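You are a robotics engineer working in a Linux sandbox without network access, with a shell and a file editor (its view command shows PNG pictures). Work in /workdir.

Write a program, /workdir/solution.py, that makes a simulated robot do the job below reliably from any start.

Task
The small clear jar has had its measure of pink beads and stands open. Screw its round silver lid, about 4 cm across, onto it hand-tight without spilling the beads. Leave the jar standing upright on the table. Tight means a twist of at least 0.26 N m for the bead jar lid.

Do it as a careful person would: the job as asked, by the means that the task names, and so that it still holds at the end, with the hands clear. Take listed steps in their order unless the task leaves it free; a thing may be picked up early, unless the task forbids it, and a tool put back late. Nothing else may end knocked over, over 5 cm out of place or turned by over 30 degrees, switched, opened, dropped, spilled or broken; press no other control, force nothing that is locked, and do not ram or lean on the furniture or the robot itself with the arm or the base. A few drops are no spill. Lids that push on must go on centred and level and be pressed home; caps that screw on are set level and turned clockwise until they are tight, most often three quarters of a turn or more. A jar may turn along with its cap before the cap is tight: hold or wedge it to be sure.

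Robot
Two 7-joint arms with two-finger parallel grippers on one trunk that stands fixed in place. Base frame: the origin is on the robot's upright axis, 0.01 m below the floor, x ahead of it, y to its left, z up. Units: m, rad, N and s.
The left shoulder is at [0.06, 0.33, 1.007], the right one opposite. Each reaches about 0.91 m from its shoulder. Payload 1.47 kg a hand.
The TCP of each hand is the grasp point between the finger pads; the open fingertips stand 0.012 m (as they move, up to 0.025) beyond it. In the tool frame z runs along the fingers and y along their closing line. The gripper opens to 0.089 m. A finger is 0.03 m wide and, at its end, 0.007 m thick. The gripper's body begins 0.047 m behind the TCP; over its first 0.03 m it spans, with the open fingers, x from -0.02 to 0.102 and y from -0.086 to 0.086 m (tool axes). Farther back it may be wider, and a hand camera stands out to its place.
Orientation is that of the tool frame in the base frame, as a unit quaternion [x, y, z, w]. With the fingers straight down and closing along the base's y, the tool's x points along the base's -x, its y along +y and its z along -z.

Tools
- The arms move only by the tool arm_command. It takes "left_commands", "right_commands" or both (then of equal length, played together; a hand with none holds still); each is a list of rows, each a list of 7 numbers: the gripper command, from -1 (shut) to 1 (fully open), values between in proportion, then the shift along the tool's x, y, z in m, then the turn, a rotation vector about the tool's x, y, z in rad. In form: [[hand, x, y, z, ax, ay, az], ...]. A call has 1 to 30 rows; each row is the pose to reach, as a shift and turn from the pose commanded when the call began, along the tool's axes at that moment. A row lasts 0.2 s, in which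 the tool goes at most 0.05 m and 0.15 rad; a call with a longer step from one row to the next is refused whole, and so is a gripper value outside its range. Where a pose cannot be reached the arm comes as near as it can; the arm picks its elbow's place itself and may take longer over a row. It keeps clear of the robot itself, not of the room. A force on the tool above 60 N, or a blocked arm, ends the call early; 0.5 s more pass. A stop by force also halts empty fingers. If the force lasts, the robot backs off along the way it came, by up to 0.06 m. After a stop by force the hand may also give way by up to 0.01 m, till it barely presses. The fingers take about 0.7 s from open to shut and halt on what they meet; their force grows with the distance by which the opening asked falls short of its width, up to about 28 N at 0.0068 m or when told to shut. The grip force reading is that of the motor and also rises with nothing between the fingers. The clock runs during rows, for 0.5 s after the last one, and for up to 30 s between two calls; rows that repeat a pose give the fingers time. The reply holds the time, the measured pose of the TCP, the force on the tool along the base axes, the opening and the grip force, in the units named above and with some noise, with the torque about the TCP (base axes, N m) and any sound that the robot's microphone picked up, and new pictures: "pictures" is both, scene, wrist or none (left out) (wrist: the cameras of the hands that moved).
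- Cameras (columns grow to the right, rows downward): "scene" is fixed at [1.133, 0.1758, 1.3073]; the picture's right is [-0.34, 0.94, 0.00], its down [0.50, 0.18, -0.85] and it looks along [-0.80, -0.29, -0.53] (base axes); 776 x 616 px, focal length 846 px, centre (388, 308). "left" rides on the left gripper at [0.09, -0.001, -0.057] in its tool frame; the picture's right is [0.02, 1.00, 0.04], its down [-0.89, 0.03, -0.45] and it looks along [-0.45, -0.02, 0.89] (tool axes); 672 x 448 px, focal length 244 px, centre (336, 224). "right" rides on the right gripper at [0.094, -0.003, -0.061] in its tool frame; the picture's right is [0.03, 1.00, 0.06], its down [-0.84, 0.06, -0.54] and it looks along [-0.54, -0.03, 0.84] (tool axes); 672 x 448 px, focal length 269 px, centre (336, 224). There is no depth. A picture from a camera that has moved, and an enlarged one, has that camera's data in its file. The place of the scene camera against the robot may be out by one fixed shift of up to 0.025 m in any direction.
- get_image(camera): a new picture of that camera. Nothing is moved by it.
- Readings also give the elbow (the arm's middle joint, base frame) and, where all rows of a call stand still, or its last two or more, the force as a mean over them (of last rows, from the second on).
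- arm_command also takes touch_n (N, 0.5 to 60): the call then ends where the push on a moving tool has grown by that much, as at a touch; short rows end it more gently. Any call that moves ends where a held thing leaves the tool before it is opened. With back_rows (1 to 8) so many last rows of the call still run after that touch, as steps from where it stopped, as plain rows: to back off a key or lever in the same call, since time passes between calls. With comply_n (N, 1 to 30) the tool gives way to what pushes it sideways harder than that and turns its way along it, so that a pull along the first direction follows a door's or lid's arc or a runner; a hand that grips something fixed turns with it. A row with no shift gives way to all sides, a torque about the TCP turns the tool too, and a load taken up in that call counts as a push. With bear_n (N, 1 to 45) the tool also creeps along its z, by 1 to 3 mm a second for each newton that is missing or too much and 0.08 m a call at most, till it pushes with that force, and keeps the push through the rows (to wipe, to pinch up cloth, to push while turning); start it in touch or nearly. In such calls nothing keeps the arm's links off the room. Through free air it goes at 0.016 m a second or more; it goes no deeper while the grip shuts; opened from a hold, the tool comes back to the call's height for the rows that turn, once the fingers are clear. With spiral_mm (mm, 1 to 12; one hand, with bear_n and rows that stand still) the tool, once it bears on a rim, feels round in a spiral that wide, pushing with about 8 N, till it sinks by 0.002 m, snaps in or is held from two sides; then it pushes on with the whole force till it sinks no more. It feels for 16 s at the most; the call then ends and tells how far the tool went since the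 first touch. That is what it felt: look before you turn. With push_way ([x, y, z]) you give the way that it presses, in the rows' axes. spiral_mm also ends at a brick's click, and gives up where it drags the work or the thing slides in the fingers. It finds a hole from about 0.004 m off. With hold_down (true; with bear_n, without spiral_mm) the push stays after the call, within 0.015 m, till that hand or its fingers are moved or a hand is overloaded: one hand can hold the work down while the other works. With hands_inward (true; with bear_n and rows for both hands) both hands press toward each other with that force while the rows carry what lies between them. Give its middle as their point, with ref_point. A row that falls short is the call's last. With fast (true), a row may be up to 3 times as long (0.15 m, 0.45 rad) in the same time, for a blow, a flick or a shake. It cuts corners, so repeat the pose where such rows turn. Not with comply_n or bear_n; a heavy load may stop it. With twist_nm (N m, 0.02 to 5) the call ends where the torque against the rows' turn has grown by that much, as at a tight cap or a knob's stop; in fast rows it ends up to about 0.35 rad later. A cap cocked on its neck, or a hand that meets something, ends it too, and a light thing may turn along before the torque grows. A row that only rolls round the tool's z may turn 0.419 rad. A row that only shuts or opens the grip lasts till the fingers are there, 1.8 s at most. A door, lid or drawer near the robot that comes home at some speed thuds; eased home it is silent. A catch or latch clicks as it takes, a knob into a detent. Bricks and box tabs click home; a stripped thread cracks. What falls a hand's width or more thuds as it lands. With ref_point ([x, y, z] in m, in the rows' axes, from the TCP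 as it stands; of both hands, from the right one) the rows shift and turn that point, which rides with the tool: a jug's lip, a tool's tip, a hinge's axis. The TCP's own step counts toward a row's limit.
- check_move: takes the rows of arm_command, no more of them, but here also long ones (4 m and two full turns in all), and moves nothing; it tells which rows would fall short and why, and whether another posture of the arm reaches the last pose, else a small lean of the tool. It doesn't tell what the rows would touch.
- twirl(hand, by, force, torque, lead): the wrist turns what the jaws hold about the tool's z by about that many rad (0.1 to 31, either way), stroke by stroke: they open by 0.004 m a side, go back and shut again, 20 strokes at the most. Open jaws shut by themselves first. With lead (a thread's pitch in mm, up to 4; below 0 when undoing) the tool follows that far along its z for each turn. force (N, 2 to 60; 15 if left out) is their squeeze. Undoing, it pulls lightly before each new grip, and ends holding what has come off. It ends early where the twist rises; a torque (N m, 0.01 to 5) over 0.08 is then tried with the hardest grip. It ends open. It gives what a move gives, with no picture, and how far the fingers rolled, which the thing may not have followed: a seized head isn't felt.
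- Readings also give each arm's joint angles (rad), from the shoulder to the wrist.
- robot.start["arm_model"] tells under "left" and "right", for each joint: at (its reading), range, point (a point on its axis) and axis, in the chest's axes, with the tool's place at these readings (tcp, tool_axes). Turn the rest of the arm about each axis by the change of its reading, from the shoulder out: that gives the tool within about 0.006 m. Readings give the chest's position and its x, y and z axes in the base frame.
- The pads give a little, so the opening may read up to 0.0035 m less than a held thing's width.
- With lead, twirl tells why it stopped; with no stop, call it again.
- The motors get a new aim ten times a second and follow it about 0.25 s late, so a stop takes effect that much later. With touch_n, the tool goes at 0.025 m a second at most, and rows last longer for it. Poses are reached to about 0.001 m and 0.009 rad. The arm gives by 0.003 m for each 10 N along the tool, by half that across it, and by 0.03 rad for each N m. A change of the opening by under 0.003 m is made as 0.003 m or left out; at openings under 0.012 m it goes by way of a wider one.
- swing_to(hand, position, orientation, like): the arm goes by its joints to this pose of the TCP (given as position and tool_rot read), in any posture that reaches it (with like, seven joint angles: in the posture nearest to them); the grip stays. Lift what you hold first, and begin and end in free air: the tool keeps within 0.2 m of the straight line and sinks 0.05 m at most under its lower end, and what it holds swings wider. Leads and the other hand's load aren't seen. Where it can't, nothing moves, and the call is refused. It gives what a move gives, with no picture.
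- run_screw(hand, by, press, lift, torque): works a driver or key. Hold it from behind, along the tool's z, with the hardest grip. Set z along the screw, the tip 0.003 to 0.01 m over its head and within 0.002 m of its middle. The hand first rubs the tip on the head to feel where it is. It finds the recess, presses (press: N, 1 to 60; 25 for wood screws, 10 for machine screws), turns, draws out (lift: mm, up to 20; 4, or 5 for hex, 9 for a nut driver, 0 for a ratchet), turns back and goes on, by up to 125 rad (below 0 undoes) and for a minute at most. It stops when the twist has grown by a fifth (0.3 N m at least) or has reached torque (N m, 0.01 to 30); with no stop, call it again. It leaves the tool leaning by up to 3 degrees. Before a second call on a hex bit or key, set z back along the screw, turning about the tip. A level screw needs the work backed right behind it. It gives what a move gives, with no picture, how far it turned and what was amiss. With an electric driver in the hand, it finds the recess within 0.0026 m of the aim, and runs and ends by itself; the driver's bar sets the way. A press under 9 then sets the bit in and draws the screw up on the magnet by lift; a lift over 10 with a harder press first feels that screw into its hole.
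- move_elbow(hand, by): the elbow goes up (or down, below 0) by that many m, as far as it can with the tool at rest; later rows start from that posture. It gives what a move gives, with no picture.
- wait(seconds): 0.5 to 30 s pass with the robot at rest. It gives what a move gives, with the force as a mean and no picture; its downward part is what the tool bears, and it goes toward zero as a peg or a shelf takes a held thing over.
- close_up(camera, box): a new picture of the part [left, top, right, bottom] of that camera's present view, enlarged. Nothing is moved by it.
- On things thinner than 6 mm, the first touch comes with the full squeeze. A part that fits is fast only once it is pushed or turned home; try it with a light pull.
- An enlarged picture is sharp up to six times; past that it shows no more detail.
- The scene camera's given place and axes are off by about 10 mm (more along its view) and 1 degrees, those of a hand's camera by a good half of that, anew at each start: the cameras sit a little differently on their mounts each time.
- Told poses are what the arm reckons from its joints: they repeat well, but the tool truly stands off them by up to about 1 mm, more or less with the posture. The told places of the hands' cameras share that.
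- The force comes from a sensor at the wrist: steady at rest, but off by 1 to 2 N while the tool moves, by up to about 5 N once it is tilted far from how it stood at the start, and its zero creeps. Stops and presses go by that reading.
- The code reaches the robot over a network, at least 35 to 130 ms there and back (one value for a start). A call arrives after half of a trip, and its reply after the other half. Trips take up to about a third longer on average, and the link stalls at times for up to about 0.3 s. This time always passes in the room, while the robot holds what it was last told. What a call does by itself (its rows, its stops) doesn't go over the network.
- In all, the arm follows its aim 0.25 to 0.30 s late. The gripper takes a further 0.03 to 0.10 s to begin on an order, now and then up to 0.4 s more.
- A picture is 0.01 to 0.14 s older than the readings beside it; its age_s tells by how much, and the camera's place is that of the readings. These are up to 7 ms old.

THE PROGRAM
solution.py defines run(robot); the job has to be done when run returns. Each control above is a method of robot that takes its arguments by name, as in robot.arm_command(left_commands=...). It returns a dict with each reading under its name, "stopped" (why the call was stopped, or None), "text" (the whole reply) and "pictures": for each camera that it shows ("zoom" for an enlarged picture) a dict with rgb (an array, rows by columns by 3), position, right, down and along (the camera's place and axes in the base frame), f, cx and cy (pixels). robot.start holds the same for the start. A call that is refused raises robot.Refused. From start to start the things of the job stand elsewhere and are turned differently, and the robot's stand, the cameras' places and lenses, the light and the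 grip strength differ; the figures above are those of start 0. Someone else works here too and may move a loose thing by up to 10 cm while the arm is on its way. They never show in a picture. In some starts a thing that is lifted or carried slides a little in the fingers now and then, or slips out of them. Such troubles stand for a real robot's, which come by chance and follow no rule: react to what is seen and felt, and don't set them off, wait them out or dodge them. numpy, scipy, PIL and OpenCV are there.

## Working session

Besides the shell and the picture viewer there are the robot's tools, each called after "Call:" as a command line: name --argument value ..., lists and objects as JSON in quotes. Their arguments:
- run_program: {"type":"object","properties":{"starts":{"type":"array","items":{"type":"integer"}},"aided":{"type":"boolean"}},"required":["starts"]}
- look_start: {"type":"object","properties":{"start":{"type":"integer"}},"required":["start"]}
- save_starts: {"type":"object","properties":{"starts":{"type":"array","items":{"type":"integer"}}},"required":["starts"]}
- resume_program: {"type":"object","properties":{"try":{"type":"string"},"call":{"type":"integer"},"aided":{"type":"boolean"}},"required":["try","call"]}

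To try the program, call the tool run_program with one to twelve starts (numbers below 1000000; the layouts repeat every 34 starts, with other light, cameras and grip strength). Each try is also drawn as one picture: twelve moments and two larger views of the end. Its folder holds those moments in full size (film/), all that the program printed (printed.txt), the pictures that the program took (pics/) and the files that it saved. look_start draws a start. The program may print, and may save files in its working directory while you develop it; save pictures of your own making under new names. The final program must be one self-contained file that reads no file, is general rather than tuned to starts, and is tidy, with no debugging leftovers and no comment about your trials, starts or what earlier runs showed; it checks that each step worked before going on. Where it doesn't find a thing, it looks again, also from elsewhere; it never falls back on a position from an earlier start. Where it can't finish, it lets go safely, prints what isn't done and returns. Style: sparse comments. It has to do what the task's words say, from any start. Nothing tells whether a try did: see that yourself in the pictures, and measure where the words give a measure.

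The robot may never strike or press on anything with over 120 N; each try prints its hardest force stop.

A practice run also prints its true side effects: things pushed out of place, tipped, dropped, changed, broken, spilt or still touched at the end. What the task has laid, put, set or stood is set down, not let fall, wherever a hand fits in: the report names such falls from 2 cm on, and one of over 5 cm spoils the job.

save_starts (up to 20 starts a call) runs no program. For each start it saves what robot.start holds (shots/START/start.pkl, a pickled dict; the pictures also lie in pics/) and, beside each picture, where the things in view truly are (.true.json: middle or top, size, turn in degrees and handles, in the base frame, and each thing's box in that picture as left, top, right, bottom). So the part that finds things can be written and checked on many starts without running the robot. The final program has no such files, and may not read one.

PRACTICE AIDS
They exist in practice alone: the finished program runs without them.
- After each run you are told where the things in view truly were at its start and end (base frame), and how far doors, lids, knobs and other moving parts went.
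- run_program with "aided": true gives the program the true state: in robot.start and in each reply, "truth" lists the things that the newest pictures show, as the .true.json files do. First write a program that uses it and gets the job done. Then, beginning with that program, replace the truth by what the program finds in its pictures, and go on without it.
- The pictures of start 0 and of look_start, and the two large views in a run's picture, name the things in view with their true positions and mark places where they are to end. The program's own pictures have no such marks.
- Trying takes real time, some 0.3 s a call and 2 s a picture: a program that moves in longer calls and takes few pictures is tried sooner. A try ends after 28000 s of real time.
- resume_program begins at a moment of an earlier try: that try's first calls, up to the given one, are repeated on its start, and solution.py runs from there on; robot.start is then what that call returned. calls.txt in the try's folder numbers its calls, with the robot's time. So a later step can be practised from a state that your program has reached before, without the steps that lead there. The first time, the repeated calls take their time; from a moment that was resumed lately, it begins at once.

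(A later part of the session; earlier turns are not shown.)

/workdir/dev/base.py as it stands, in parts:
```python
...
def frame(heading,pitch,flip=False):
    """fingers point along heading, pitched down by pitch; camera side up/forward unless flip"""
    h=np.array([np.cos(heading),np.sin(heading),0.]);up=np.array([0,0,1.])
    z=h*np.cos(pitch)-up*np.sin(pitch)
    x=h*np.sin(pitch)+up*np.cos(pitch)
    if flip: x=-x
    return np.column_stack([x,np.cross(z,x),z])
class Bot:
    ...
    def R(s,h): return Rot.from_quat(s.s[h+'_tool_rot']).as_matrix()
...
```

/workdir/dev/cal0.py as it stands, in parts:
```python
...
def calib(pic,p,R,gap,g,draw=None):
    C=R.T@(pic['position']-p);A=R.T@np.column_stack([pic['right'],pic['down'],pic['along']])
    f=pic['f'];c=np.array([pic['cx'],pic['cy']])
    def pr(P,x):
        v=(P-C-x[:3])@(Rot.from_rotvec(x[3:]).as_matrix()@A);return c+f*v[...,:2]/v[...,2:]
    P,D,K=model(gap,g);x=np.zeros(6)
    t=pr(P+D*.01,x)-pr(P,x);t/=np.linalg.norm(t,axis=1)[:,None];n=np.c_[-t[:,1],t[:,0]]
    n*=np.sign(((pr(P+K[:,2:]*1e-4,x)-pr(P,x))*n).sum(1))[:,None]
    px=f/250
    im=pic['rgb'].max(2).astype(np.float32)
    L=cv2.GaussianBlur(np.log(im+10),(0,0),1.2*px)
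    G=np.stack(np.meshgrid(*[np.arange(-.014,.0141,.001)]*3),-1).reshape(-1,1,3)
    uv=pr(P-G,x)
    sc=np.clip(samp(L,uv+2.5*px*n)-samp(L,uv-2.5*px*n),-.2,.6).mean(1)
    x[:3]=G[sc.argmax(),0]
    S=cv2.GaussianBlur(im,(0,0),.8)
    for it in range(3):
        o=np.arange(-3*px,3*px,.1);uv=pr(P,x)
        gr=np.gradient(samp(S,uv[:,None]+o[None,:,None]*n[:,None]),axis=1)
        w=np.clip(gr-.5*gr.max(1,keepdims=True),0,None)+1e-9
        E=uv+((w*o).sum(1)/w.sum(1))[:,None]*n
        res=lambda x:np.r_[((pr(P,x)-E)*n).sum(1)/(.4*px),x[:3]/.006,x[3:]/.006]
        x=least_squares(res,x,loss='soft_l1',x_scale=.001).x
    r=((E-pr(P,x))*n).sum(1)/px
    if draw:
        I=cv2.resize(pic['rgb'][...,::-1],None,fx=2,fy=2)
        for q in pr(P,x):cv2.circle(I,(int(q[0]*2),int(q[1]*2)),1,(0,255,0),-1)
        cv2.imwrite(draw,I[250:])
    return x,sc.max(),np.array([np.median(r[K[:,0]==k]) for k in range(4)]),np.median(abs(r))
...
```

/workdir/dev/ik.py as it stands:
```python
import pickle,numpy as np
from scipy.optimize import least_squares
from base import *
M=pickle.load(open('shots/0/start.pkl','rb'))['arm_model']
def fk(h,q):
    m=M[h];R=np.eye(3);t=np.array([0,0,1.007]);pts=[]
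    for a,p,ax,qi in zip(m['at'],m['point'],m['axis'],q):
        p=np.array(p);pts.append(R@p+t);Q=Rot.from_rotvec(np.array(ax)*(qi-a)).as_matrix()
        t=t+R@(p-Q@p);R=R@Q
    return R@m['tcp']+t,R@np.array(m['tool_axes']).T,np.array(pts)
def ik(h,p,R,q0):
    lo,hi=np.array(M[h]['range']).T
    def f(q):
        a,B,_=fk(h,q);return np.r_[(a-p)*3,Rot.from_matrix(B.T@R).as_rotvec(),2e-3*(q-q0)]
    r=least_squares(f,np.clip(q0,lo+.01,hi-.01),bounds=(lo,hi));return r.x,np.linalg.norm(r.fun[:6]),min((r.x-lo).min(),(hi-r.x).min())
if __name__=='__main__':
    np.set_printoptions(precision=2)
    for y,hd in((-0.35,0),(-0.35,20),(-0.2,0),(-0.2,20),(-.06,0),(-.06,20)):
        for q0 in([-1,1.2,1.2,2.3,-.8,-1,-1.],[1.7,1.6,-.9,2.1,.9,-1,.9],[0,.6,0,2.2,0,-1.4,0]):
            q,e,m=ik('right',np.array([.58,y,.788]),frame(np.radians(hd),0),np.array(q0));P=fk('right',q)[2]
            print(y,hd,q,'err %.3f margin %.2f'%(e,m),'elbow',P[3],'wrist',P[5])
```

Call:
run_program --starts '[3,7,9,12,18,20,23,29,31,33]' --aided true

```text
start 3: the program ran to its end; ended at 14 s after 6 calls; force stops 0; side effects: none; picture: runs/008_start3/film.png
truly, at the start (base frame, m): bead jar middle [0.594, 0.084, 0.789], turned -154.0 degrees; bead jar lid middle [0.67, 0.138, 0.766], turned -84.0 degrees
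truly, at the end (base frame, m): bead jar middle [0.594, 0.084, 0.789], turned -154.0 degrees
truly, parts that move: striped card cover turns from 0 (shut) to 110 (open) degrees: 20.8 at the start, 20.8 to 20.8 on the way, 20.8 at the end

start 7: the program ran to its end; ended at 13 s after 6 calls; force stops 0; side effects: none; picture: runs/008_start7/film.png
truly, at the start (base frame, m): bead jar middle [0.571, -0.07, 0.779], turned -54.0 degrees; bead jar lid middle [0.637, 0.015, 0.756], turned -89.0 degrees
truly, at the end (base frame, m): bead jar middle [0.571, -0.07, 0.779], turned -54.0 degrees
truly, parts that move: striped card cover turns from 0 (shut) to 110 (open) degrees: 20.8 at the start, 20.8 to 20.8 on the way, 20.8 at the end

start 9: the program ran to its end; ended at 13 s after 6 calls; force stops 0; side effects: none; picture: runs/008_start9/film.png
truly, at the start (base frame, m): bead jar middle [0.577, -0.022, 0.779], turned 113.0 degrees
truly, at the end (base frame, m): bead jar middle [0.577, -0.022, 0.779], turned 113.0 degrees

start 12: the program ran to its end; ended at 13 s after 6 calls; force stops 0; side effects: none; picture: runs/008_start12/film.png
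truly, at the start (base frame, m): bead jar middle [0.764, -0.102, 0.784], turned -105.0 degrees; bead jar lid middle [0.655, 0.082, 0.761], turned -91.0 degrees
truly, at the end (base frame, m): bead jar middle [0.764, -0.102, 0.784], turned -105.0 degrees
truly, parts that move: striped card cover turns from 0 (shut) to 110 (open) degrees: 20.8 at the start, 20.8 to 20.8 on the way, 20.8 at the end

start 18: the program ran to its end; ended at 13 s after 6 calls; force stops 0; side effects: none; picture: runs/008_start18/film.png
truly, at the start (base frame, m): bead jar middle [0.695, -0.195, 0.788], turned -42.0 degrees; bead jar lid middle [0.725, 0.065, 0.764], turned -88.0 degrees
truly, at the end (base frame, m): bead jar middle [0.695, -0.195, 0.788], turned -42.0 degrees

start 20: the program ran to its end; ended at 13 s after 6 calls; force stops 0; side effects: none; picture: runs/008_start20/film.png
truly, at the start (base frame, m): bead jar middle [0.804, -0.078, 0.793], turned -60.0 degrees
truly, at the end (base frame, m): bead jar middle [0.804, -0.078, 0.793], turned -60.0 degrees
truly, parts that move: striped card cover turns from 0 (shut) to 110 (open) degrees: 20.8 at the start, 20.8 to 20.8 on the way, 20.8 at the end

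start 23: the program ran to its end; ended at 12 s after 6 calls; force stops 0; side effects: none; picture: runs/008_start23/film.png
truly, at the start (base frame, m): bead jar middle [0.546, -0.354, 0.78], turned 124.0 degrees; bead jar lid middle [0.682, -0.035, 0.756], turned -96.0 degrees
truly, at the end (base frame, m): bead jar middle [0.546, -0.354, 0.78], turned 124.0 degrees

start 29: the program ran to its end; ended at 12 s after 6 calls; force stops 0; side effects: none; picture: runs/008_start29/film.png
truly, at the start (base frame, m): bead jar middle [0.618, -0.303, 0.798], turned -101.0 degrees; bead jar lid middle [0.685, 0.071, 0.774], turned -91.0 degrees
truly, at the end (base frame, m): bead jar middle [0.618, -0.303, 0.798], turned -101.0 degrees
truly, parts that move: striped card cover turns from 0 (shut) to 110 (open) degrees: 20.8 at the start, 20.8 to 20.8 on the way, 20.8 at the end

start 31: the program ran to its end; ended at 13 s after 6 calls; force stops 0; side effects: none; picture: runs/008_start31/film.png
truly, at the start (base frame, m): bead jar middle [0.544, 0.037, 0.789], turned 58.0 degrees; bead jar lid middle [0.645, -0.005, 0.765], turned -95.0 degrees
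truly, at the end (base frame, m): bead jar middle [0.544, 0.037, 0.789], turned 58.0 degrees
truly, parts that move: striped card cover turns from 0 (shut) to 110 (open) degrees: 20.8 at the start, 20.8 to 20.8 on the way, 20.8 at the end

start 33: the program ran to its end; ended at 12 s after 6 calls; force stops 0; side effects: none; picture: runs/008_start33/film.png
truly, at the start (base frame, m): bead jar middle [0.654, -0.373, 0.799], turned -61.0 degrees; bead jar lid middle [0.65, 0.019, 0.775], turned -94.0 degrees
truly, at the end (base frame, m): bead jar middle [0.654, -0.373, 0.799], turned -61.0 degrees
truly, parts that move: striped card cover turns from 0 (shut) to 110 (open) degrees: 20.8 at the start, 20.8 to 20.8 on the way, 20.8 at the end
```

```bash
cd /workdir; mkdir -p src; cat > src/a_vision.py <<'E'
"""Screw the lid onto the bead jar.

The right hand slides the jar to near the table's front edge, where it can lie flat and hold
the jar out of the other hand's way. The left hand sets the lid on and turns it from above.
"""
import cv2
import numpy as np
from scipy.ndimage import map_coordinates
from scipy.optimize import least_squares
from scipy.spatial.transform import Rotation

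UP = np.array([0.0, 0.0, 1.0])
OPEN = 0.089
FINGER_HALF = 0.015
DESK_HEIGHT = 0.76  # only sets the scale of the first search

LID_WIDTH, LID_HEIGHT, LID_FACE_R = 0.040, 0.011, 0.0195
JAR_WIDTH, JAR_HEIGHT = 0.048, 0.058
COLLAR_R, COLLAR_HEIGHT = 0.021, 0.047  # the bright ring under the jar's neck


def unit(v):
    return v / np.linalg.norm(v, axis=-1, keepdims=True)


def bearing(angle):
    return np.stack([np.cos(angle), np.sin(angle), np.zeros_like(angle)], -1)


def azimuth(v):
    return float(np.arctan2(v[1], v[0]))


def at_height(p, z):
    return np.array([p[0], p[1], z])


def apart(a, b):
    return float(np.hypot(a[0] - b[0], a[1] - b[1]))


def sample(image, uv):
    return map_coordinates(image, [uv[..., 1] - 0.5, uv[..., 0] - 0.5], order=1, mode="nearest")


def steepest(profiles, offsets):
    """Where each profile rises fastest, and how fast."""
    slope = np.gradient(profiles, offsets, axis=1)
    top = slope.max(1, keepdims=True)
    near = np.abs(np.arange(len(offsets)) - slope.argmax(1)[:, None]) < len(offsets) / 5
    weight = np.clip(slope - 0.5 * top, 0, None) * near + 1e-9
    return weight @ offsets / weight.sum(1), top[:, 0]


class View:
    """A picture with the place and axes of its camera."""

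    def __init__(self, picture):
        self.rgb = np.asarray(picture["rgb"], np.float32)
        self.place = np.array(picture["position"], float)
        self.axes = np.column_stack([picture[k] for k in ("right", "down", "along")])
        self.f = picture["f"]
        self.centre = np.array([picture["cx"], picture["cy"]])

    def pixel(self, points):
        v = (points - self.place) @ self.axes
        return self.centre + self.f * v[..., :2] / np.maximum(v[..., 2:], 1e-3)

    def flatten(self, middle, span, step):
        """The level plane through `middle` as a picture: rows run along x, columns along y."""
        ticks = np.arange(-span, span + step / 2, step)
        grid = middle + np.stack(np.meshgrid(ticks, ticks, [0.0], indexing="ij"), -1)[:, :, 0]
        uv = np.clip(self.pixel(grid) - 0.5, -9, 9999).astype(np.float32)
        blur = np.clip(0.4 * step * self.f / np.linalg.norm(middle - self.place), 0.5, 3)
        flat = cv2.remap(cv2.GaussianBlur(self.rgb, (0, 0), blur), uv, None, cv2.INTER_LINEAR,
                         borderMode=cv2.BORDER_REPLICATE)
        seen = ((uv > 0) & (uv < np.array(self.rgb.shape[1::-1]) - 1)).all(-1)
        return flat, seen, grid

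    def colours(self, points):
        uv = self.pixel(points).reshape(-1, 2)
        return np.stack([sample(self.rgb[..., k], uv) for k in range(3)], -1)


def finger_outline(gap):
    """Points on the open fingers' silhouette, with their tangents and outward ways (tool axes)."""
    tip, pad = 0.0127, FINGER_HALF - 0.0003
    rows = []
    for side in (-1, 1):
        inner, outer = side * gap / 2, side * (gap / 2 + 0.007)
        for a, b, out, count in (
                ((-pad, inner, tip - 0.022), (-pad, inner, tip - 0.004), (-1, -side, 0), 10),
                ((-0.011, inner, tip - 0.0003), (0.011, inner, tip - 0.0003), (0, -side, 1), 12),
                ((0.0145, inner + side * 0.003, tip - 0.0005),
                 (0.0145, outer - side * 0.001, tip - 0.0005), (1, 0, 1), 5),
                ((FINGER_HALF, outer, tip - 0.011), (FINGER_HALF, outer, tip - 0.003), (1, side, 0), 8)):
            rows += [(p, np.subtract(b, a), out) for p in np.linspace(a, b, count)]
    return np.array(rows, float).transpose(1, 0, 2)


def mount_error(view, tcp, rot, gap):
    """Shift and turn (tool axes) that lay a hand camera's picture onto its own fingers."""
    place, axes = rot.T @ (view.place - tcp), rot.T @ view.axes

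    def pixel(points, error):
        v = (points - place - error[:3]) @ (Rotation.from_rotvec(error[3:]).as_matrix() @ axes)
        return view.centre + view.f * v[..., :2] / v[..., 2:]

    points, tangent, outward = finger_outline(gap)
    error = np.zeros(6)
    told = pixel(points, error)
    normal = unit(pixel(points + 0.01 * tangent, error) - told)[:, ::-1] * [-1, 1]
    normal *= np.sign(((pixel(points + 1e-4 * outward, error) - told) * normal).sum(1))[:, None]
    px = view.f / 250
    light = cv2.GaussianBlur(view.rgb.max(2), (0, 0), 0.8)
    soft = cv2.GaussianBlur(np.log(light + 10), (0, 0), px)
    shifts = np.stack(np.meshgrid(*[np.arange(-0.021, 0.0211, 0.001)] * 3), -1).reshape(-1, 1, 3)
    uv = pixel(points - shifts, error)
    contrast = sample(soft, uv + 2.5 * px * normal) - sample(soft, uv - 2.5 * px * normal)
    error[:3] = shifts[np.clip(contrast, -0.2, 0.6).mean(1).argmax(), 0]
    offsets = np.arange(-3, 3.01, 0.1) * px
    for _ in range(3):
        uv = pixel(points, error)
        found, _ = steepest(sample(light, uv[:, None] + offsets[:, None] * normal[:, None]), offsets)
        edge = uv + found[:, None] * normal
        fit = least_squares(
            lambda e: np.r_[((pixel(points, e) - edge) * normal).sum(1) / (0.4 * px), e / 0.006],
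            error, loss="soft_l1", x_scale=0.001)
        error = fit.x
    return error, float(np.mean(np.abs(fit.fun[:-6]) < 1.5))


def paleness(rgb):
    return np.log(rgb.min(-1) + 12)


def pale_circles(view, middle, span, radius, step, scales, count):
    """The best pale round shapes in the level plane through `middle`, as (centre, radius)."""
    flat, seen, grid = view.flatten(middle, span + 1.3 * radius, step)
    gx, gy = np.gradient(cv2.GaussianBlur(paleness(flat), (0, 0), 1.0))
    size = np.hypot(gx, gy) + 0.05
    gx, gy = gx * seen / size, gy * seen / size
    scores = []
    for scale in scales:
        r = radius * scale / step
        dx, dy = np.mgrid[-int(r) - 2:int(r) + 3, -int(r) - 2:int(r) + 3]
        band = np.exp(-(np.hypot(dx, dy) - r) ** 2)
        band /= -r * band.sum()
        scores.append(cv2.filter2D(gx, -1, band * dx) + cv2.filter2D(gy, -1, band * dy))
    best, which = np.max(scores, 0), np.argmax(scores, 0)
    best[np.abs(grid - middle).max(-1) > span] = 0
    circles = []
    while len(circles) < count and best.max() > 0.12:
        peak = np.unravel_index(best.argmax(), best.shape)
        circles.append((grid[peak], radius * scales[which[peak]]))
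        best[np.linalg.norm(grid - grid[peak], axis=-1) < 1.5 * radius] = 0
    return circles


def trace_circle(view, centre, radius):
    """Refine a level circle on its edge; also tells the share of the edge that was seen."""
    rays = bearing(np.linspace(0, 2 * np.pi, 120, endpoint=False))
    pale = np.sqrt(cv2.GaussianBlur(view.rgb, (0, 0), 1.0).min(-1) + 5)
    grain = max(0.0002, 0.7 * np.linalg.norm(centre - view.place) / view.f)
    for width in (0.0016, 0.0010):
        offsets = np.linspace(1, -1, 41) * (width + 2 * grain)
        points = centre + (radius + offsets)[:, None] * rays[:, None]
        found, slope = steepest(sample(pale, view.pixel(points)), -offsets)
        edge = (centre + (radius - found)[:, None] * rays)[:, :2]
        weight = np.clip(slope / (np.percentile(slope, 60) + 1e-6), 0.05, 1)
        fit = least_squares(
            lambda c: weight * (np.linalg.norm(edge - c[:2], axis=1) - c[2]) / grain,
            [centre[0], centre[1], radius], loss="cauchy", x_scale=0.001)
        centre, radius = at_height(fit.x, centre[2]), fit.x[2]
    return centre, radius, float(np.mean((np.abs(fit.fun) < 2 * weight) & (weight > 0.2)))


def disc(centre, radius):
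    k = np.arange(300) + 0.5
    return centre + radius * np.sqrt(k / 300)[:, None] * bearing(2.4 * k)


def roughness(view, points):
    here = np.log(view.colours(points).sum(1) + 30)
    around = [np.log(view.colours(points + 0.003 * bearing(a * np.pi / 2)).sum(1) + 30) for a in range(4)]
    return float(np.median(np.abs(here - np.mean(around, 0))))


def is_lid(view, top):
    face = disc(top, 0.013)
    colour = np.median(view.colours(face), 0)
    return roughness(view, face) < 0.025 and colour.min() > 0.55 * colour.max()


def is_jar(view, collar):
    beads = disc(collar - 0.022 * UP, 0.013)
    red, green, blue = view.colours(beads).T
    return roughness(view, beads) > 0.03 and np.mean((red > 1.1 * green) & (blue > 0.97 * green)) > 0.5


ROUND = {"lid": (LID_FACE_R, LID_HEIGHT, is_lid), "jar": (COLLAR_R, COLLAR_HEIGHT, is_jar)}


def candidates(view, thing, middle, span):
    """Rough places of the lid's face or the jar's collar, the likeliest first."""
    radius, height, likely = ROUND[thing]
    circles = pale_circles(view, middle + height * UP, span, radius, 0.002, (0.9, 1.0, 1.1), 30)
    return [centre for centre, _ in circles if likely(view, centre)]


def measure(view, thing, guess, span, share=0.55):
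    """The centre of the lid's face or the jar's collar near `guess`; its size gives its height."""
    radius, _, likely = ROUND[thing]
    for circle in pale_circles(view, guess, span, radius, 0.0005, np.arange(0.84, 1.17, 0.02), 2):
        centre, seen_radius, seen_share = trace_circle(view, *circle)
        centre = view.place + (centre - view.place) * radius / seen_radius
        if seen_share > share and likely(view, centre):
            return centre
    return None


def front_edge(views, middle):
    """The table's front edge, a point and the way inward: the line on which all views agree."""
    step, span = 0.002, 0.42
    slopes = np.arange(-0.3, 0.301, 0.005)
    scores = []
    for view in views:
        flat, seen, grid = view.flatten(middle, span, step)
        red, green, blue = np.moveaxis(np.log(cv2.GaussianBlur(flat, (0, 0), 1.2) + 12), -1, 0)
        tint = np.stack([0.5 * green, 2 * (red - green), green - blue], -1)
        seen = cv2.erode((seen & (flat.max(-1) > 55)).astype(np.float32), np.ones((7, 7)))
        change = np.clip(np.roll(tint, -2, 0) - np.roll(tint, 2, 0), -0.4, 0.4) * seen[..., None]
        stack, n = np.dstack([change, seen]), len(seen)
        sums = np.array([cv2.warpAffine(stack, np.array([[1, 0, 0], [-s, 1, s * (n - 1) / 2]]), (n, n)).sum(1)
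                         for s in slopes])
        score = np.linalg.norm(sums[..., :3], axis=-1) / (sums[..., 3] + 40)
        scores.append(0.1 * score + cv2.dilate(score, np.ones((7, 7))))
    both = np.prod(scores, 0)
    both[:, n // 2:] = 0
    k, row = np.unravel_index(both.argmax(), both.shape)
    return grid[row, n // 2], unit(np.array([1.0, -slopes[k], 0.0]))
E
cat > dev/tv.py <<'E'
import sys,glob,pickle,json,time
sys.path.insert(0,'src')
from a_vision import *
np.set_printoptions(precision=1,suppress=True,linewidth=190)
def truth(st):
    T={}
    for k in (st%34,st%34+34):
        for f in glob.glob(f'shots/{k}/pics/*.true.json'):
            for t in json.load(open(f))['things']: T[t['name']]=t
    z=T['bead jar']['foot_top_z'][0]
    return z,at_height(T['bead jar']['centre'],z+COLLAR_HEIGHT),(at_height(T['bead jar lid']['centre'],z+LID_HEIGHT) if 'bead jar lid' in T else None)
def cview(l,e):
    v=View(l['pic']);R=l['R'];v.place=v.place+R@e[:3];v.axes=R@Rotation.from_rotvec(e[3:]).as_matrix()@R.T@v.axes;return v
if __name__=='__main__':
  tiles=[]
  for f in sorted(glob.glob('runs/00[78]_*/log.pkl')):
    st=int(f.split('start')[1].split('/')[0]);log=pickle.load(open(f,'rb'));z,jar,lid=truth(st)
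    E={};q=[]
    for l in log:
        if l['tag'] in('start','fingers'): E[l['hand']],a=mount_error(View(l['pic']),l['p'],l['R'],l['gap']);q.append(round(a,2))
    if '007' in f:
        if st!=19: continue
        for l in log:
            if l['tag'] in('jar','lid'):
                t=jar if l['tag']=='jar' else lid;v=cview(l,E[l['hand']]);m=measure(v,l['tag'],t,0.015)
                print(l['tag'],None if m is None else (m-t)*1000,'dist %.3f'%np.linalg.norm(t-v.place),'rough %.3f'%roughness(v,disc(t-(l['tag']=='jar')*.022*UP,.013)),'share %.2f'%trace_circle(v,m,ROUND[l['tag']][0])[2])
        continue
    V=[cview(l,E[l['hand']]) for l in log if l['tag']=='survey'];out=[]
    for th,t in(('jar',jar),('lid',lid)):
        for v in V:
            c=candidates(v,th,np.array([.6,-.1,.76]),.45)
            out.append(f"{th} {len(c)} {(c[0]-t)[:2]*1000 if c and t is not None else None}")
    p,n=front_edge(V,np.array([.62,-.05,z]))
    print(st,q,*out,'edge %.3f %.1f'%(p[0],np.degrees(azimuth(n))),sep=' | ')
    for v in V:
        I=v.rgb.astype(np.uint8)[...,::-1].copy()
        for s in np.arange(-.5,.5,.04):
            u=v.pixel(p+s*np.cross(UP,n));cv2.circle(I,(int(u[0]),int(u[1])),3,(0,255,0),-1)
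        tiles.append(cv2.resize(I,(372,248),interpolation=cv2.INTER_AREA))
  cv2.imwrite('dev/s.png',np.vstack([np.hstack(tiles[i:i+4]) for i in range(0,len(tiles),4)]))
E
time python3 dev/tv.py
```

```text
jar [-1.   1.  -8.1] dist 0.183 rough 0.288 share 0.84
jar [-0.3  3.2 -7.1] dist 0.166 rough 0.267 share 0.94
jar [-0.8 -1.7 -7.5] dist 0.168 rough 0.244 share 0.97
jar [-2.3  0.9 -6.2] dist 0.141 rough 0.230 share 0.85
jar [ 0.1  0.6 -6.9] dist 0.154 rough 0.277 share 1.00
jar [-0.6  1.1 -4.8] dist 0.088 rough 0.276 share 0.60
lid [ 0.5 -0.5  2.4] dist 0.193 rough 0.005 share 1.00
lid [ 0.4 -0.9  1. ] dist 0.171 rough 0.003 share 0.95
lid [1.1 0.4 1.9] dist 0.173 rough 0.004 share 0.98
lid [ 0.3 -0.3  1.8] dist 0.179 rough 0.006 share 1.00
lid [ 2.  -1.2  1.2] dist 0.117 rough 0.010 share 0.93
12 | [0.91, 0.99] | jar 6 [-3.3  6.7] | jar 6 [-5.3 -1.3] | lid 14 [-0.3  2.7] | lid 25 [-2.3 -3.3] | edge 0.502 -0.0
18 | [0.99, 0.96] | jar 3 [-2.3  3.7] | jar 5 [-2.3 -0.3] | lid 19 [-2.3 -0.3] | lid 20 [-0.3 -2.3] | edge 0.576 2.3
20 | [0.94, 0.97] | jar 9 [-1.3  0.7] | jar 6 [-119.3  154.7] | lid 8 None | lid 24 None | edge 0.560 4.9
23 | [0.99, 1.0] | jar 8 [260.7 302.7] | jar 3 [0.7 8.7] | lid 13 [-3.3  3.7] | lid 18 [-3.3 -4.3] | edge 0.528 -5.4
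29 | [0.93, 0.61] | jar 6 [202.7 349.7] | jar 7 [ 58.7 363.7] | lid 8 [-0.3  1.7] | lid 19 [ 5.7 21.7] | edge 0.532 -0.6
3 | [0.91, 0.94] | jar 8 [0.7 0.7] | jar 3 [-1.3 -3.3] | lid 6 [0.7 0.7] | lid 18 [-3.3 -5.3] | edge 0.538 5.7
31 | [0.93, 0.97] | jar 11 [-3.3  1.7] | jar 6 [-3.3  1.7] | lid 9 [-4.3  1.7] | lid 19 [-4.3 -0.3] | edge 0.488 -4.3
33 | [0.86, 0.97] | jar 9 [212.7 405.7] | jar 4 [ 0.7 -2.3] | lid 12 [-5.3 -2.3] | lid 22 [0.7 7.7] | edge 0.492 -3.7
7 | [0.94, 0.8] | jar 9 [1.7 4.7] | jar 3 [-4.3 -5.3] | lid 10 [-0.3  1.7] | lid 16 [ -6.3 -10.3] | edge 0.486 1.1
9 | [0.99, 1.0] | jar 9 [1.7 2.7] | jar 6 [-2.3 -7.3] | lid 8 None | lid 21 None | edge 0.508 -6.3
real	0m40.048s
user	0m36.494s
sys	0m5.345s
```

View /workdir/dev/s.png

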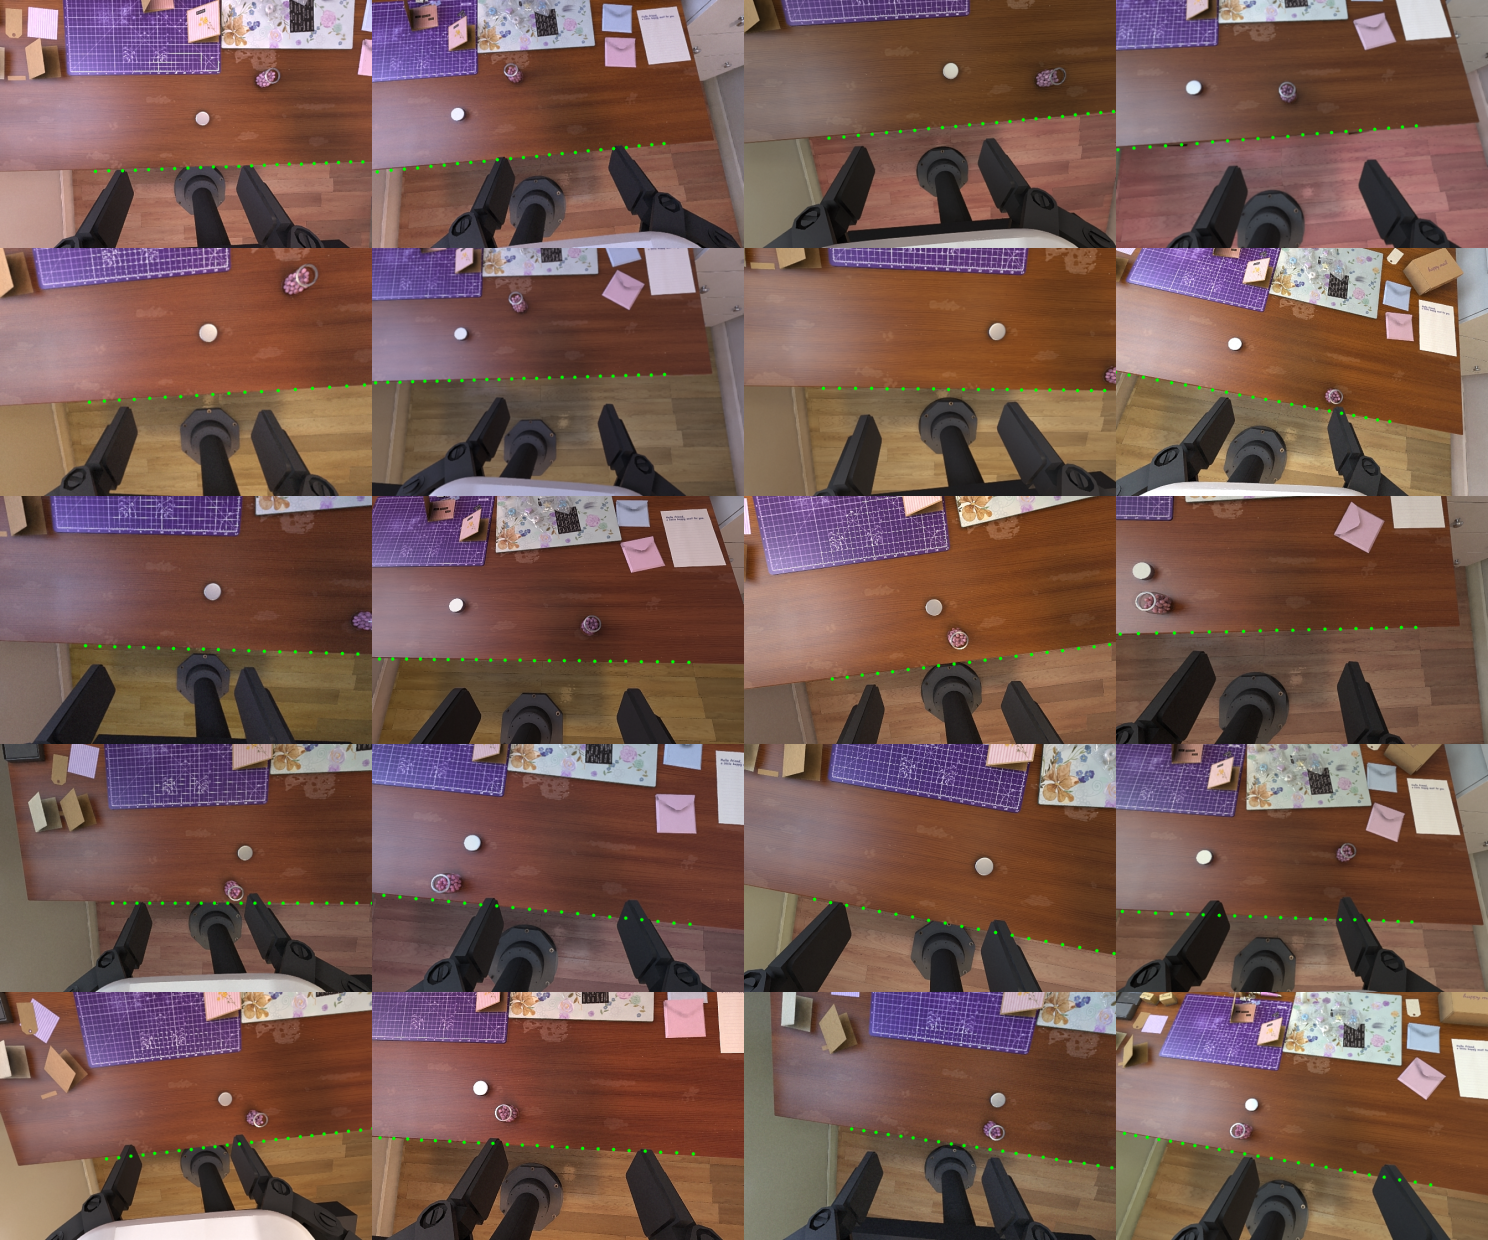

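```bash
cd /workdir; cat > dev/tc.py <<'E'
from tv import *
tiles=[];Q=[]
for i in range(40):
    s=pickle.load(open(f'shots/{i}/start.pkl','rb'))
    for h in('left','right'):
        l=dict(pic=s['pictures'][h],p=np.array(s[h+'_position']),R=Rotation.from_quat(s[h+'_tool_rot']).as_matrix(),gap=s[h+'_finger_gap'])
        e,q=mount_error(View(l['pic']),l['p'],l['R'],l['gap']);Q.append([*e*1000,q*100])
        if q<0.8:
            print(i,h,e*1000,q);v=cview(l,e);I=cv2.resize((255*(v.rgb/255)**.7).astype(np.uint8)[...,::-1],None,fx=1.5,fy=1.5)
            for u in v.pixel(l['p']+finger_outline(l['gap'])[0]@l['R'].T): cv2.circle(I,(int(u[0]*1.5),int(u[1]*1.5)),1,(0,255,0),-1)
            tiles.append(I[380:,150:850])
print(np.mean(Q,0),np.std(Q,0))
if len(tiles)%2: tiles.append(tiles[0]*0)
if tiles: cv2.imwrite('dev/s.png',np.vstack([np.hstack(tiles[i:i+2]) for i in range(0,min(8,len(tiles)),2)]))
E
time python3 dev/tc.py
```

```text
29 right [  0.6   2.4  19.3  -0.4 -13.3  -0.7] 0.6142857142857143
32 right [ -0.   -5.4  13.   -3.5 -31.  -17.6] 0.7714285714285715
[-0.4 -0.8  2.5 -0.4 -6.9  0.5 93.9] [4.3 3.2 6.6 5.1 6.9 5.4 6.1]
real	0m41.616s
user	0m35.639s
sys	0m6.040s
```

View /workdir/dev/s.png

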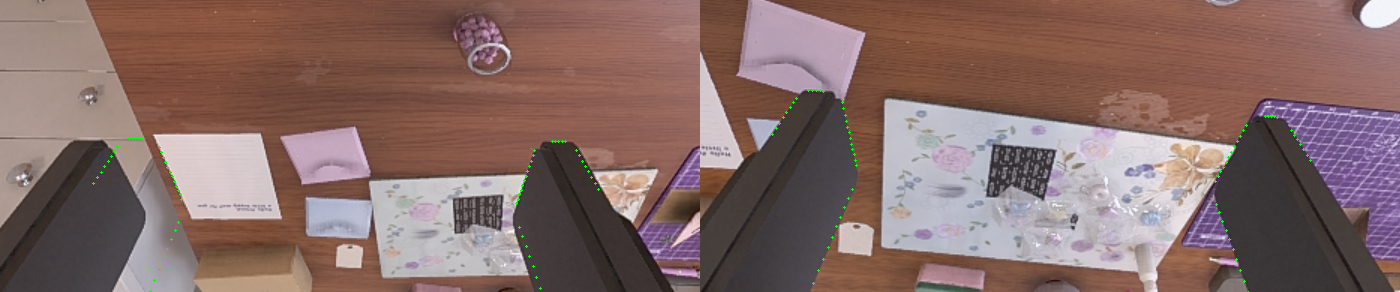

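```bash
cd /workdir; python3 - <<'E'
s=open('src/a_vision.py').read()
a=s.index('def mount_error');b=s.index('def paleness')
s=s[:a]+'''def mount_error(view, tcp, rot, gap):
    """Shift and turn (camera axes) that lay a hand camera's picture onto its own fingers.

    Also tells the share of the outline that fits.
    """
    points, tangent, outward = finger_outline(gap) @ rot.T @ view.axes
    points += (tcp - view.place) @ view.axes
    sight = unit(points.mean(0))

    def turn(roll):
        return Rotation.from_rotvec(roll * sight).as_matrix()

    def pixel(where, roll=0.0):
        v = where @ turn(roll)
        return view.centre + view.f * v[..., :2] / v[..., 2:]

    normal = unit(pixel(points + 0.01 * tangent) - pixel(points))[:, ::-1] * [-1, 1]
    normal *= np.sign(((pixel(points + 1e-4 * outward) - pixel(points)) * normal).sum(1))[:, None]
    px = view.f / 250
    light = cv2.GaussianBlur(view.rgb.max(2), (0, 0), 0.8)
    soft = cv2.GaussianBlur(np.log(light + 10), (0, 0), px)
    error = np.zeros(4)
    for span, step, roll_step, reach in ((0.024, 0.002, 0.02, 5 * px), (0.004, 0.0007, 0.012, 2 * px)):
        ticks = np.arange(-span, span + step / 2, step)
        shifts = error[:3] + np.stack(np.meshgrid(ticks, ticks, ticks), -1).reshape(-1, 1, 3)
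        rolls = error[3] + roll_step * np.arange(-2, 3)
        scores = []
        for roll in rolls:
            uv = pixel(points - shifts, roll)
            contrast = sample(soft, uv + reach * normal) - sample(soft, uv - reach * normal)
            each = np.clip(contrast, -0.2, 0.6).reshape(len(shifts), 2, -1).mean(2)
            scores.append(each.min(1) + each.mean(1))
        k, n = np.unravel_index(np.argmax(scores), np.shape(scores))
        error = np.r_[shifts[n, 0], rolls[k]]
    offsets = np.arange(-3, 3.01, 0.1) * px
    for _ in range(3):
        uv = pixel(points - error[:3], error[3])
        found, _ = steepest(sample(light, uv[:, None] + offsets[:, None] * normal[:, None]), offsets)
        edge = uv + found[:, None] * normal
        fit = least_squares(lambda e: ((pixel(points - e[:3], e[3]) - edge) * normal).sum(1) / (0.4 * px),
                            error, loss="soft_l1", x_scale=0.001)
        error = fit.x
    return error[:3], turn(error[3]), float(np.mean(np.abs(fit.fun) < 1.5))


'''+s[b:]
a=s.index('def candidates');b=s.index('def measure')
s=s[:a]+'''def pink_spots(view, middle, span, count):
    """Centres of jar-sized patches that are pinker than all their surroundings."""
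    step = 0.002
    flat, seen, grid = view.flatten(middle, span, step)
    red, green, blue = np.moveaxis(np.log(flat + 25), -1, 0)
    pink = cv2.GaussianBlur(np.minimum(blue - green, red - green), (0, 0), 0.007 / step)
    ring = np.rint(0.045 / step * bearing(np.arange(12) * np.pi / 6)[:, :2]).astype(int)
    around = np.sort([np.roll(pink, tuple(shift), (0, 1)) for shift in ring], 0)[-3]
    return [grid[peak] for peak in peaks((pink - around) * seen, grid, 0.05, count)]


def candidates(view, thing, middle, span):
    """Rough places of the lid's face or the jar's collar, the likeliest first."""
    radius, height, likely = ROUND[thing]
    if thing == "jar":
        places = [spot + BEAD_DEPTH * UP for spot in pink_spots(view, middle + (height - BEAD_DEPTH) * UP, span, 8)]
    else:
        places = [c for c, _ in pale_circles(view, middle + height * UP, span, radius, 0.002, (0.9, 1.0, 1.1), 8)]
    return [place for place in places if likely(view, place)]


'''+s[b:]
a=s.index('    circles = []\n');b=s.index('def trace_circle')
s=s[:a]+'''    return [(grid[peak], radius * scales[which[peak]]) for peak in peaks(best, grid, 0.12, count)]


'''+s[b:]
s=s.replace('''def pale_circles''','''def peaks(score, grid, least, count):
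    score, found = score.copy(), []
    while len(found) < count and score.max() > least:
        found.append(np.unravel_index(score.argmax(), score.shape))
        score[np.linalg.norm(grid - grid[found[-1]], axis=-1) < 0.03] = 0
    return found


def pale_circles''',1)
s=s.replace("collar - 0.022 * UP","collar - BEAD_DEPTH * UP").replace("COLLAR_R, COLLAR_HEIGHT = 0.021, 0.047  # the bright ring under the jar's neck","COLLAR_R, COLLAR_HEIGHT = 0.0203, 0.0452  # the bright ring under the jar's neck\nBEAD_DEPTH = 0.022").replace("0.011, 0.0195","0.011, 0.0197")
s=s.replace("tip, pad = 0.0127, FINGER_HALF - 0.0003","tip, pad = 0.0127, FINGER_HALF").replace("tip - 0.0003","tip - 0.0002")
open('src/a_vision.py','w').write(s)
s=open('dev/tv.py').read()
s=s.replace("v=View(l['pic']);R=l['R'];v.place=v.place+R@e[:3];v.axes=R@Rotation.from_rotvec(e[3:]).as_matrix()@R.T@v.axes;return v","v=View(l['pic']);v.place=v.place+v.axes@e[0];v.axes=v.axes@e[1];return v")
s=s.replace("E[l['hand']],a=mount_error(View(l['pic']),l['p'],l['R'],l['gap']);q.append(round(a,2))","E[l['hand']]=a=mount_error(View(l['pic']),l['p'],l['R'],l['gap']);q.append(round(a[2],2))")
open('dev/tv.py','w').write(s)
s=open('dev/tc.py').read()
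s=s.replace("e,q=mount_error(View(l['pic']),l['p'],l['R'],l['gap']);Q.append([*e*1000,q*100])","e=mount_error(View(l['pic']),l['p'],l['R'],l['gap']);q=e[2];Q.append([*e[0]*1000,q*100])").replace("e*1000,q)","e[0]*1000,q)").replace("np.std(Q,0))","np.std(Q,0),np.min(Q,0),np.max(Q,0))")
open('dev/tc.py','w').write(s)
E
(python3 dev/tc.py > dev/tc.txt 2>&1 &); python3 dev/tv.py | tail -13; sleep 30; cat dev/tc.txt
cat > dev/ik2.py <<'E'
from ik import *
np.set_printoptions(precision=2)
for x,y in((.535,-.14),(.58,-.088),(.625,-.024),(.535,-.33),(.475,-.17)):
    for hd in(25,30):
        q,e,m=ik('right',np.array([x,y,.788]),frame(np.radians(hd),0),np.array([-.75,1.65,.9,2.25,-.75,-1.2,-1.1]));P=fk('right',q)[2]
        print(x,y,hd,q,'err %.3f margin %.2f'%(e,m),'elbow',P[3],'wrist',P[5])
E
python3 dev/ik2.py
```

```text
lid [ 0.9 -0.5  0. ] dist 0.173 rough 0.005 share 0.98
lid [ 0.1 -0.9 -0.1] dist 0.179 rough 0.007 share 1.00
lid [ 1.4 -0.7 -0.1] dist 0.117 rough 0.010 share 0.93
12 | [0.99, 0.99] | jar 4 [-2. 18.] | jar 6 [2. 4.] | lid 5 [-0.6  2.4] | lid 5 [-2.6 -3.6] | edge 0.502 -0.0
18 | [0.99, 0.99] | jar 3 [-5. 15.] | jar 2 [9. 5.] | lid 7 [-0.6 -0.6] | lid 7 [1.4 1.4] | edge 0.580 2.0
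20 | [0.97, 0.96] | jar 2 [-12.  10.] | jar 4 [ 8. 12.] | lid 3 None | lid 6 None | edge 0.560 4.9
23 | [0.97, 1.0] | jar 1 [12. 30.] | jar 4 [4. 2.] | lid 2 [-3.6  5.4] | lid 6 [-1.6 -4.6] | edge 0.530 -5.1
29 | [0.96, 0.83] | jar 1 [ 6. 19.] | jar 6 [ 8. -5.] | lid 1 [-0.6  1.4] | lid 6 [5.4 9.4] | edge 0.534 -0.9
3 | [0.96, 0.99] | jar 2 [0. 2.] | jar 2 [ 278. -182.] | lid 3 [2.4 0.4] | lid 6 [-3.6 -7.6] | edge 0.540 5.4
31 | [0.99, 0.99] | jar 4 [12.  3.] | jar 3 [-4. 13.] | lid 1 [-2.6 -0.6] | lid 6 [-4.6 -0.6] | edge 0.488 -4.3
33 | [0.89, 1.0] | jar 1 [266. 341.] | jar 3 [ 4. -1.] | lid 3 [ 2.4 -0.6] | lid 7 [2.4 7.4] | edge 0.498 -4.3
7 | [0.97, 0.93] | jar 3 [ 7. 18.] | jar 4 [1. 0.] | lid 2 [1.4 1.4] | lid 4 [ -2.6 -10.6] | edge 0.490 0.9
9 | [0.97, 1.0] | jar 3 [ 3. -6.] | jar 2 [-1.  0.] | lid 4 None | lid 6 None | edge 0.512 -6.3
[-0.8 -0.2  2.2 96.3] [3.2 3.1 7.4 3.6] [ -7.3  -8.4 -11.5  82.9] [  7.9   6.8  25.3 100. ]
0.535 -0.14 25 [-0.73  1.73  0.84  2.36 -0.73 -1.4  -1.21] err 0.000 margin 0.26 elbow [ 0.3  -0.49  0.93] wrist [ 0.28 -0.18  0.76]
0.535 -0.14 30 [-0.77  1.68  0.8   2.37 -0.8  -1.29 -1.14] err 0.000 margin 0.36 elbow [ 0.29 -0.5   0.94] wrist [ 0.29 -0.2   0.76]
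0.58 -0.088 25 [-0.56  1.78  0.97  2.16 -0.63 -1.34 -1.21] err 0.000 margin 0.28 elbow [ 0.32 -0.44  0.92] wrist [ 0.33 -0.13  0.76]
0.58 -0.088 30 [-0.61  1.74  0.93  2.18 -0.69 -1.24 -1.15] err 0.000 margin 0.32 elbow [ 0.32 -0.46  0.93] wrist [ 0.33 -0.15  0.76]
0.625 -0.024 25 [-0.34  1.82  1.08  1.89 -0.53 -1.27 -1.19] err 0.000 margin 0.24 elbow [ 0.34 -0.38  0.91] wrist [ 0.37 -0.06  0.76]
0.625 -0.024 30 [-0.4   1.8   1.05  1.92 -0.59 -1.18 -1.15] err 0.000 margin 0.26 elbow [ 0.34 -0.4   0.92] wrist [ 0.38 -0.09  0.76]
0.535 -0.33 25 [-1.14  1.41  0.56  2.36 -1.16 -1.19 -0.71] err 0.000 margin 0.47 elbow [ 0.21 -0.59  1.01] wrist [ 0.29 -0.39  0.73]
0.535 -0.33 30 [-1.11  1.37  0.51  2.29 -1.27 -1.16 -0.56] err 0.000 margin 0.50 elbow [ 0.22 -0.58  1.02] wrist [ 0.3  -0.42  0.72]
0.475 -0.17 25 [-0.81  1.7   0.7   2.54 -0.85 -1.5  -1.24] err 0.000 margin 0.15 elbow [ 0.28 -0.51  0.93] wrist [ 0.22 -0.21  0.76]
0.475 -0.17 30 [-0.85  1.64  0.66  2.54 -0.92 -1.4  -1.16] err 0.000 margin 0.26 elbow [ 0.28 -0.53  0.94] wrist [ 0.23 -0.23  0.76]
```

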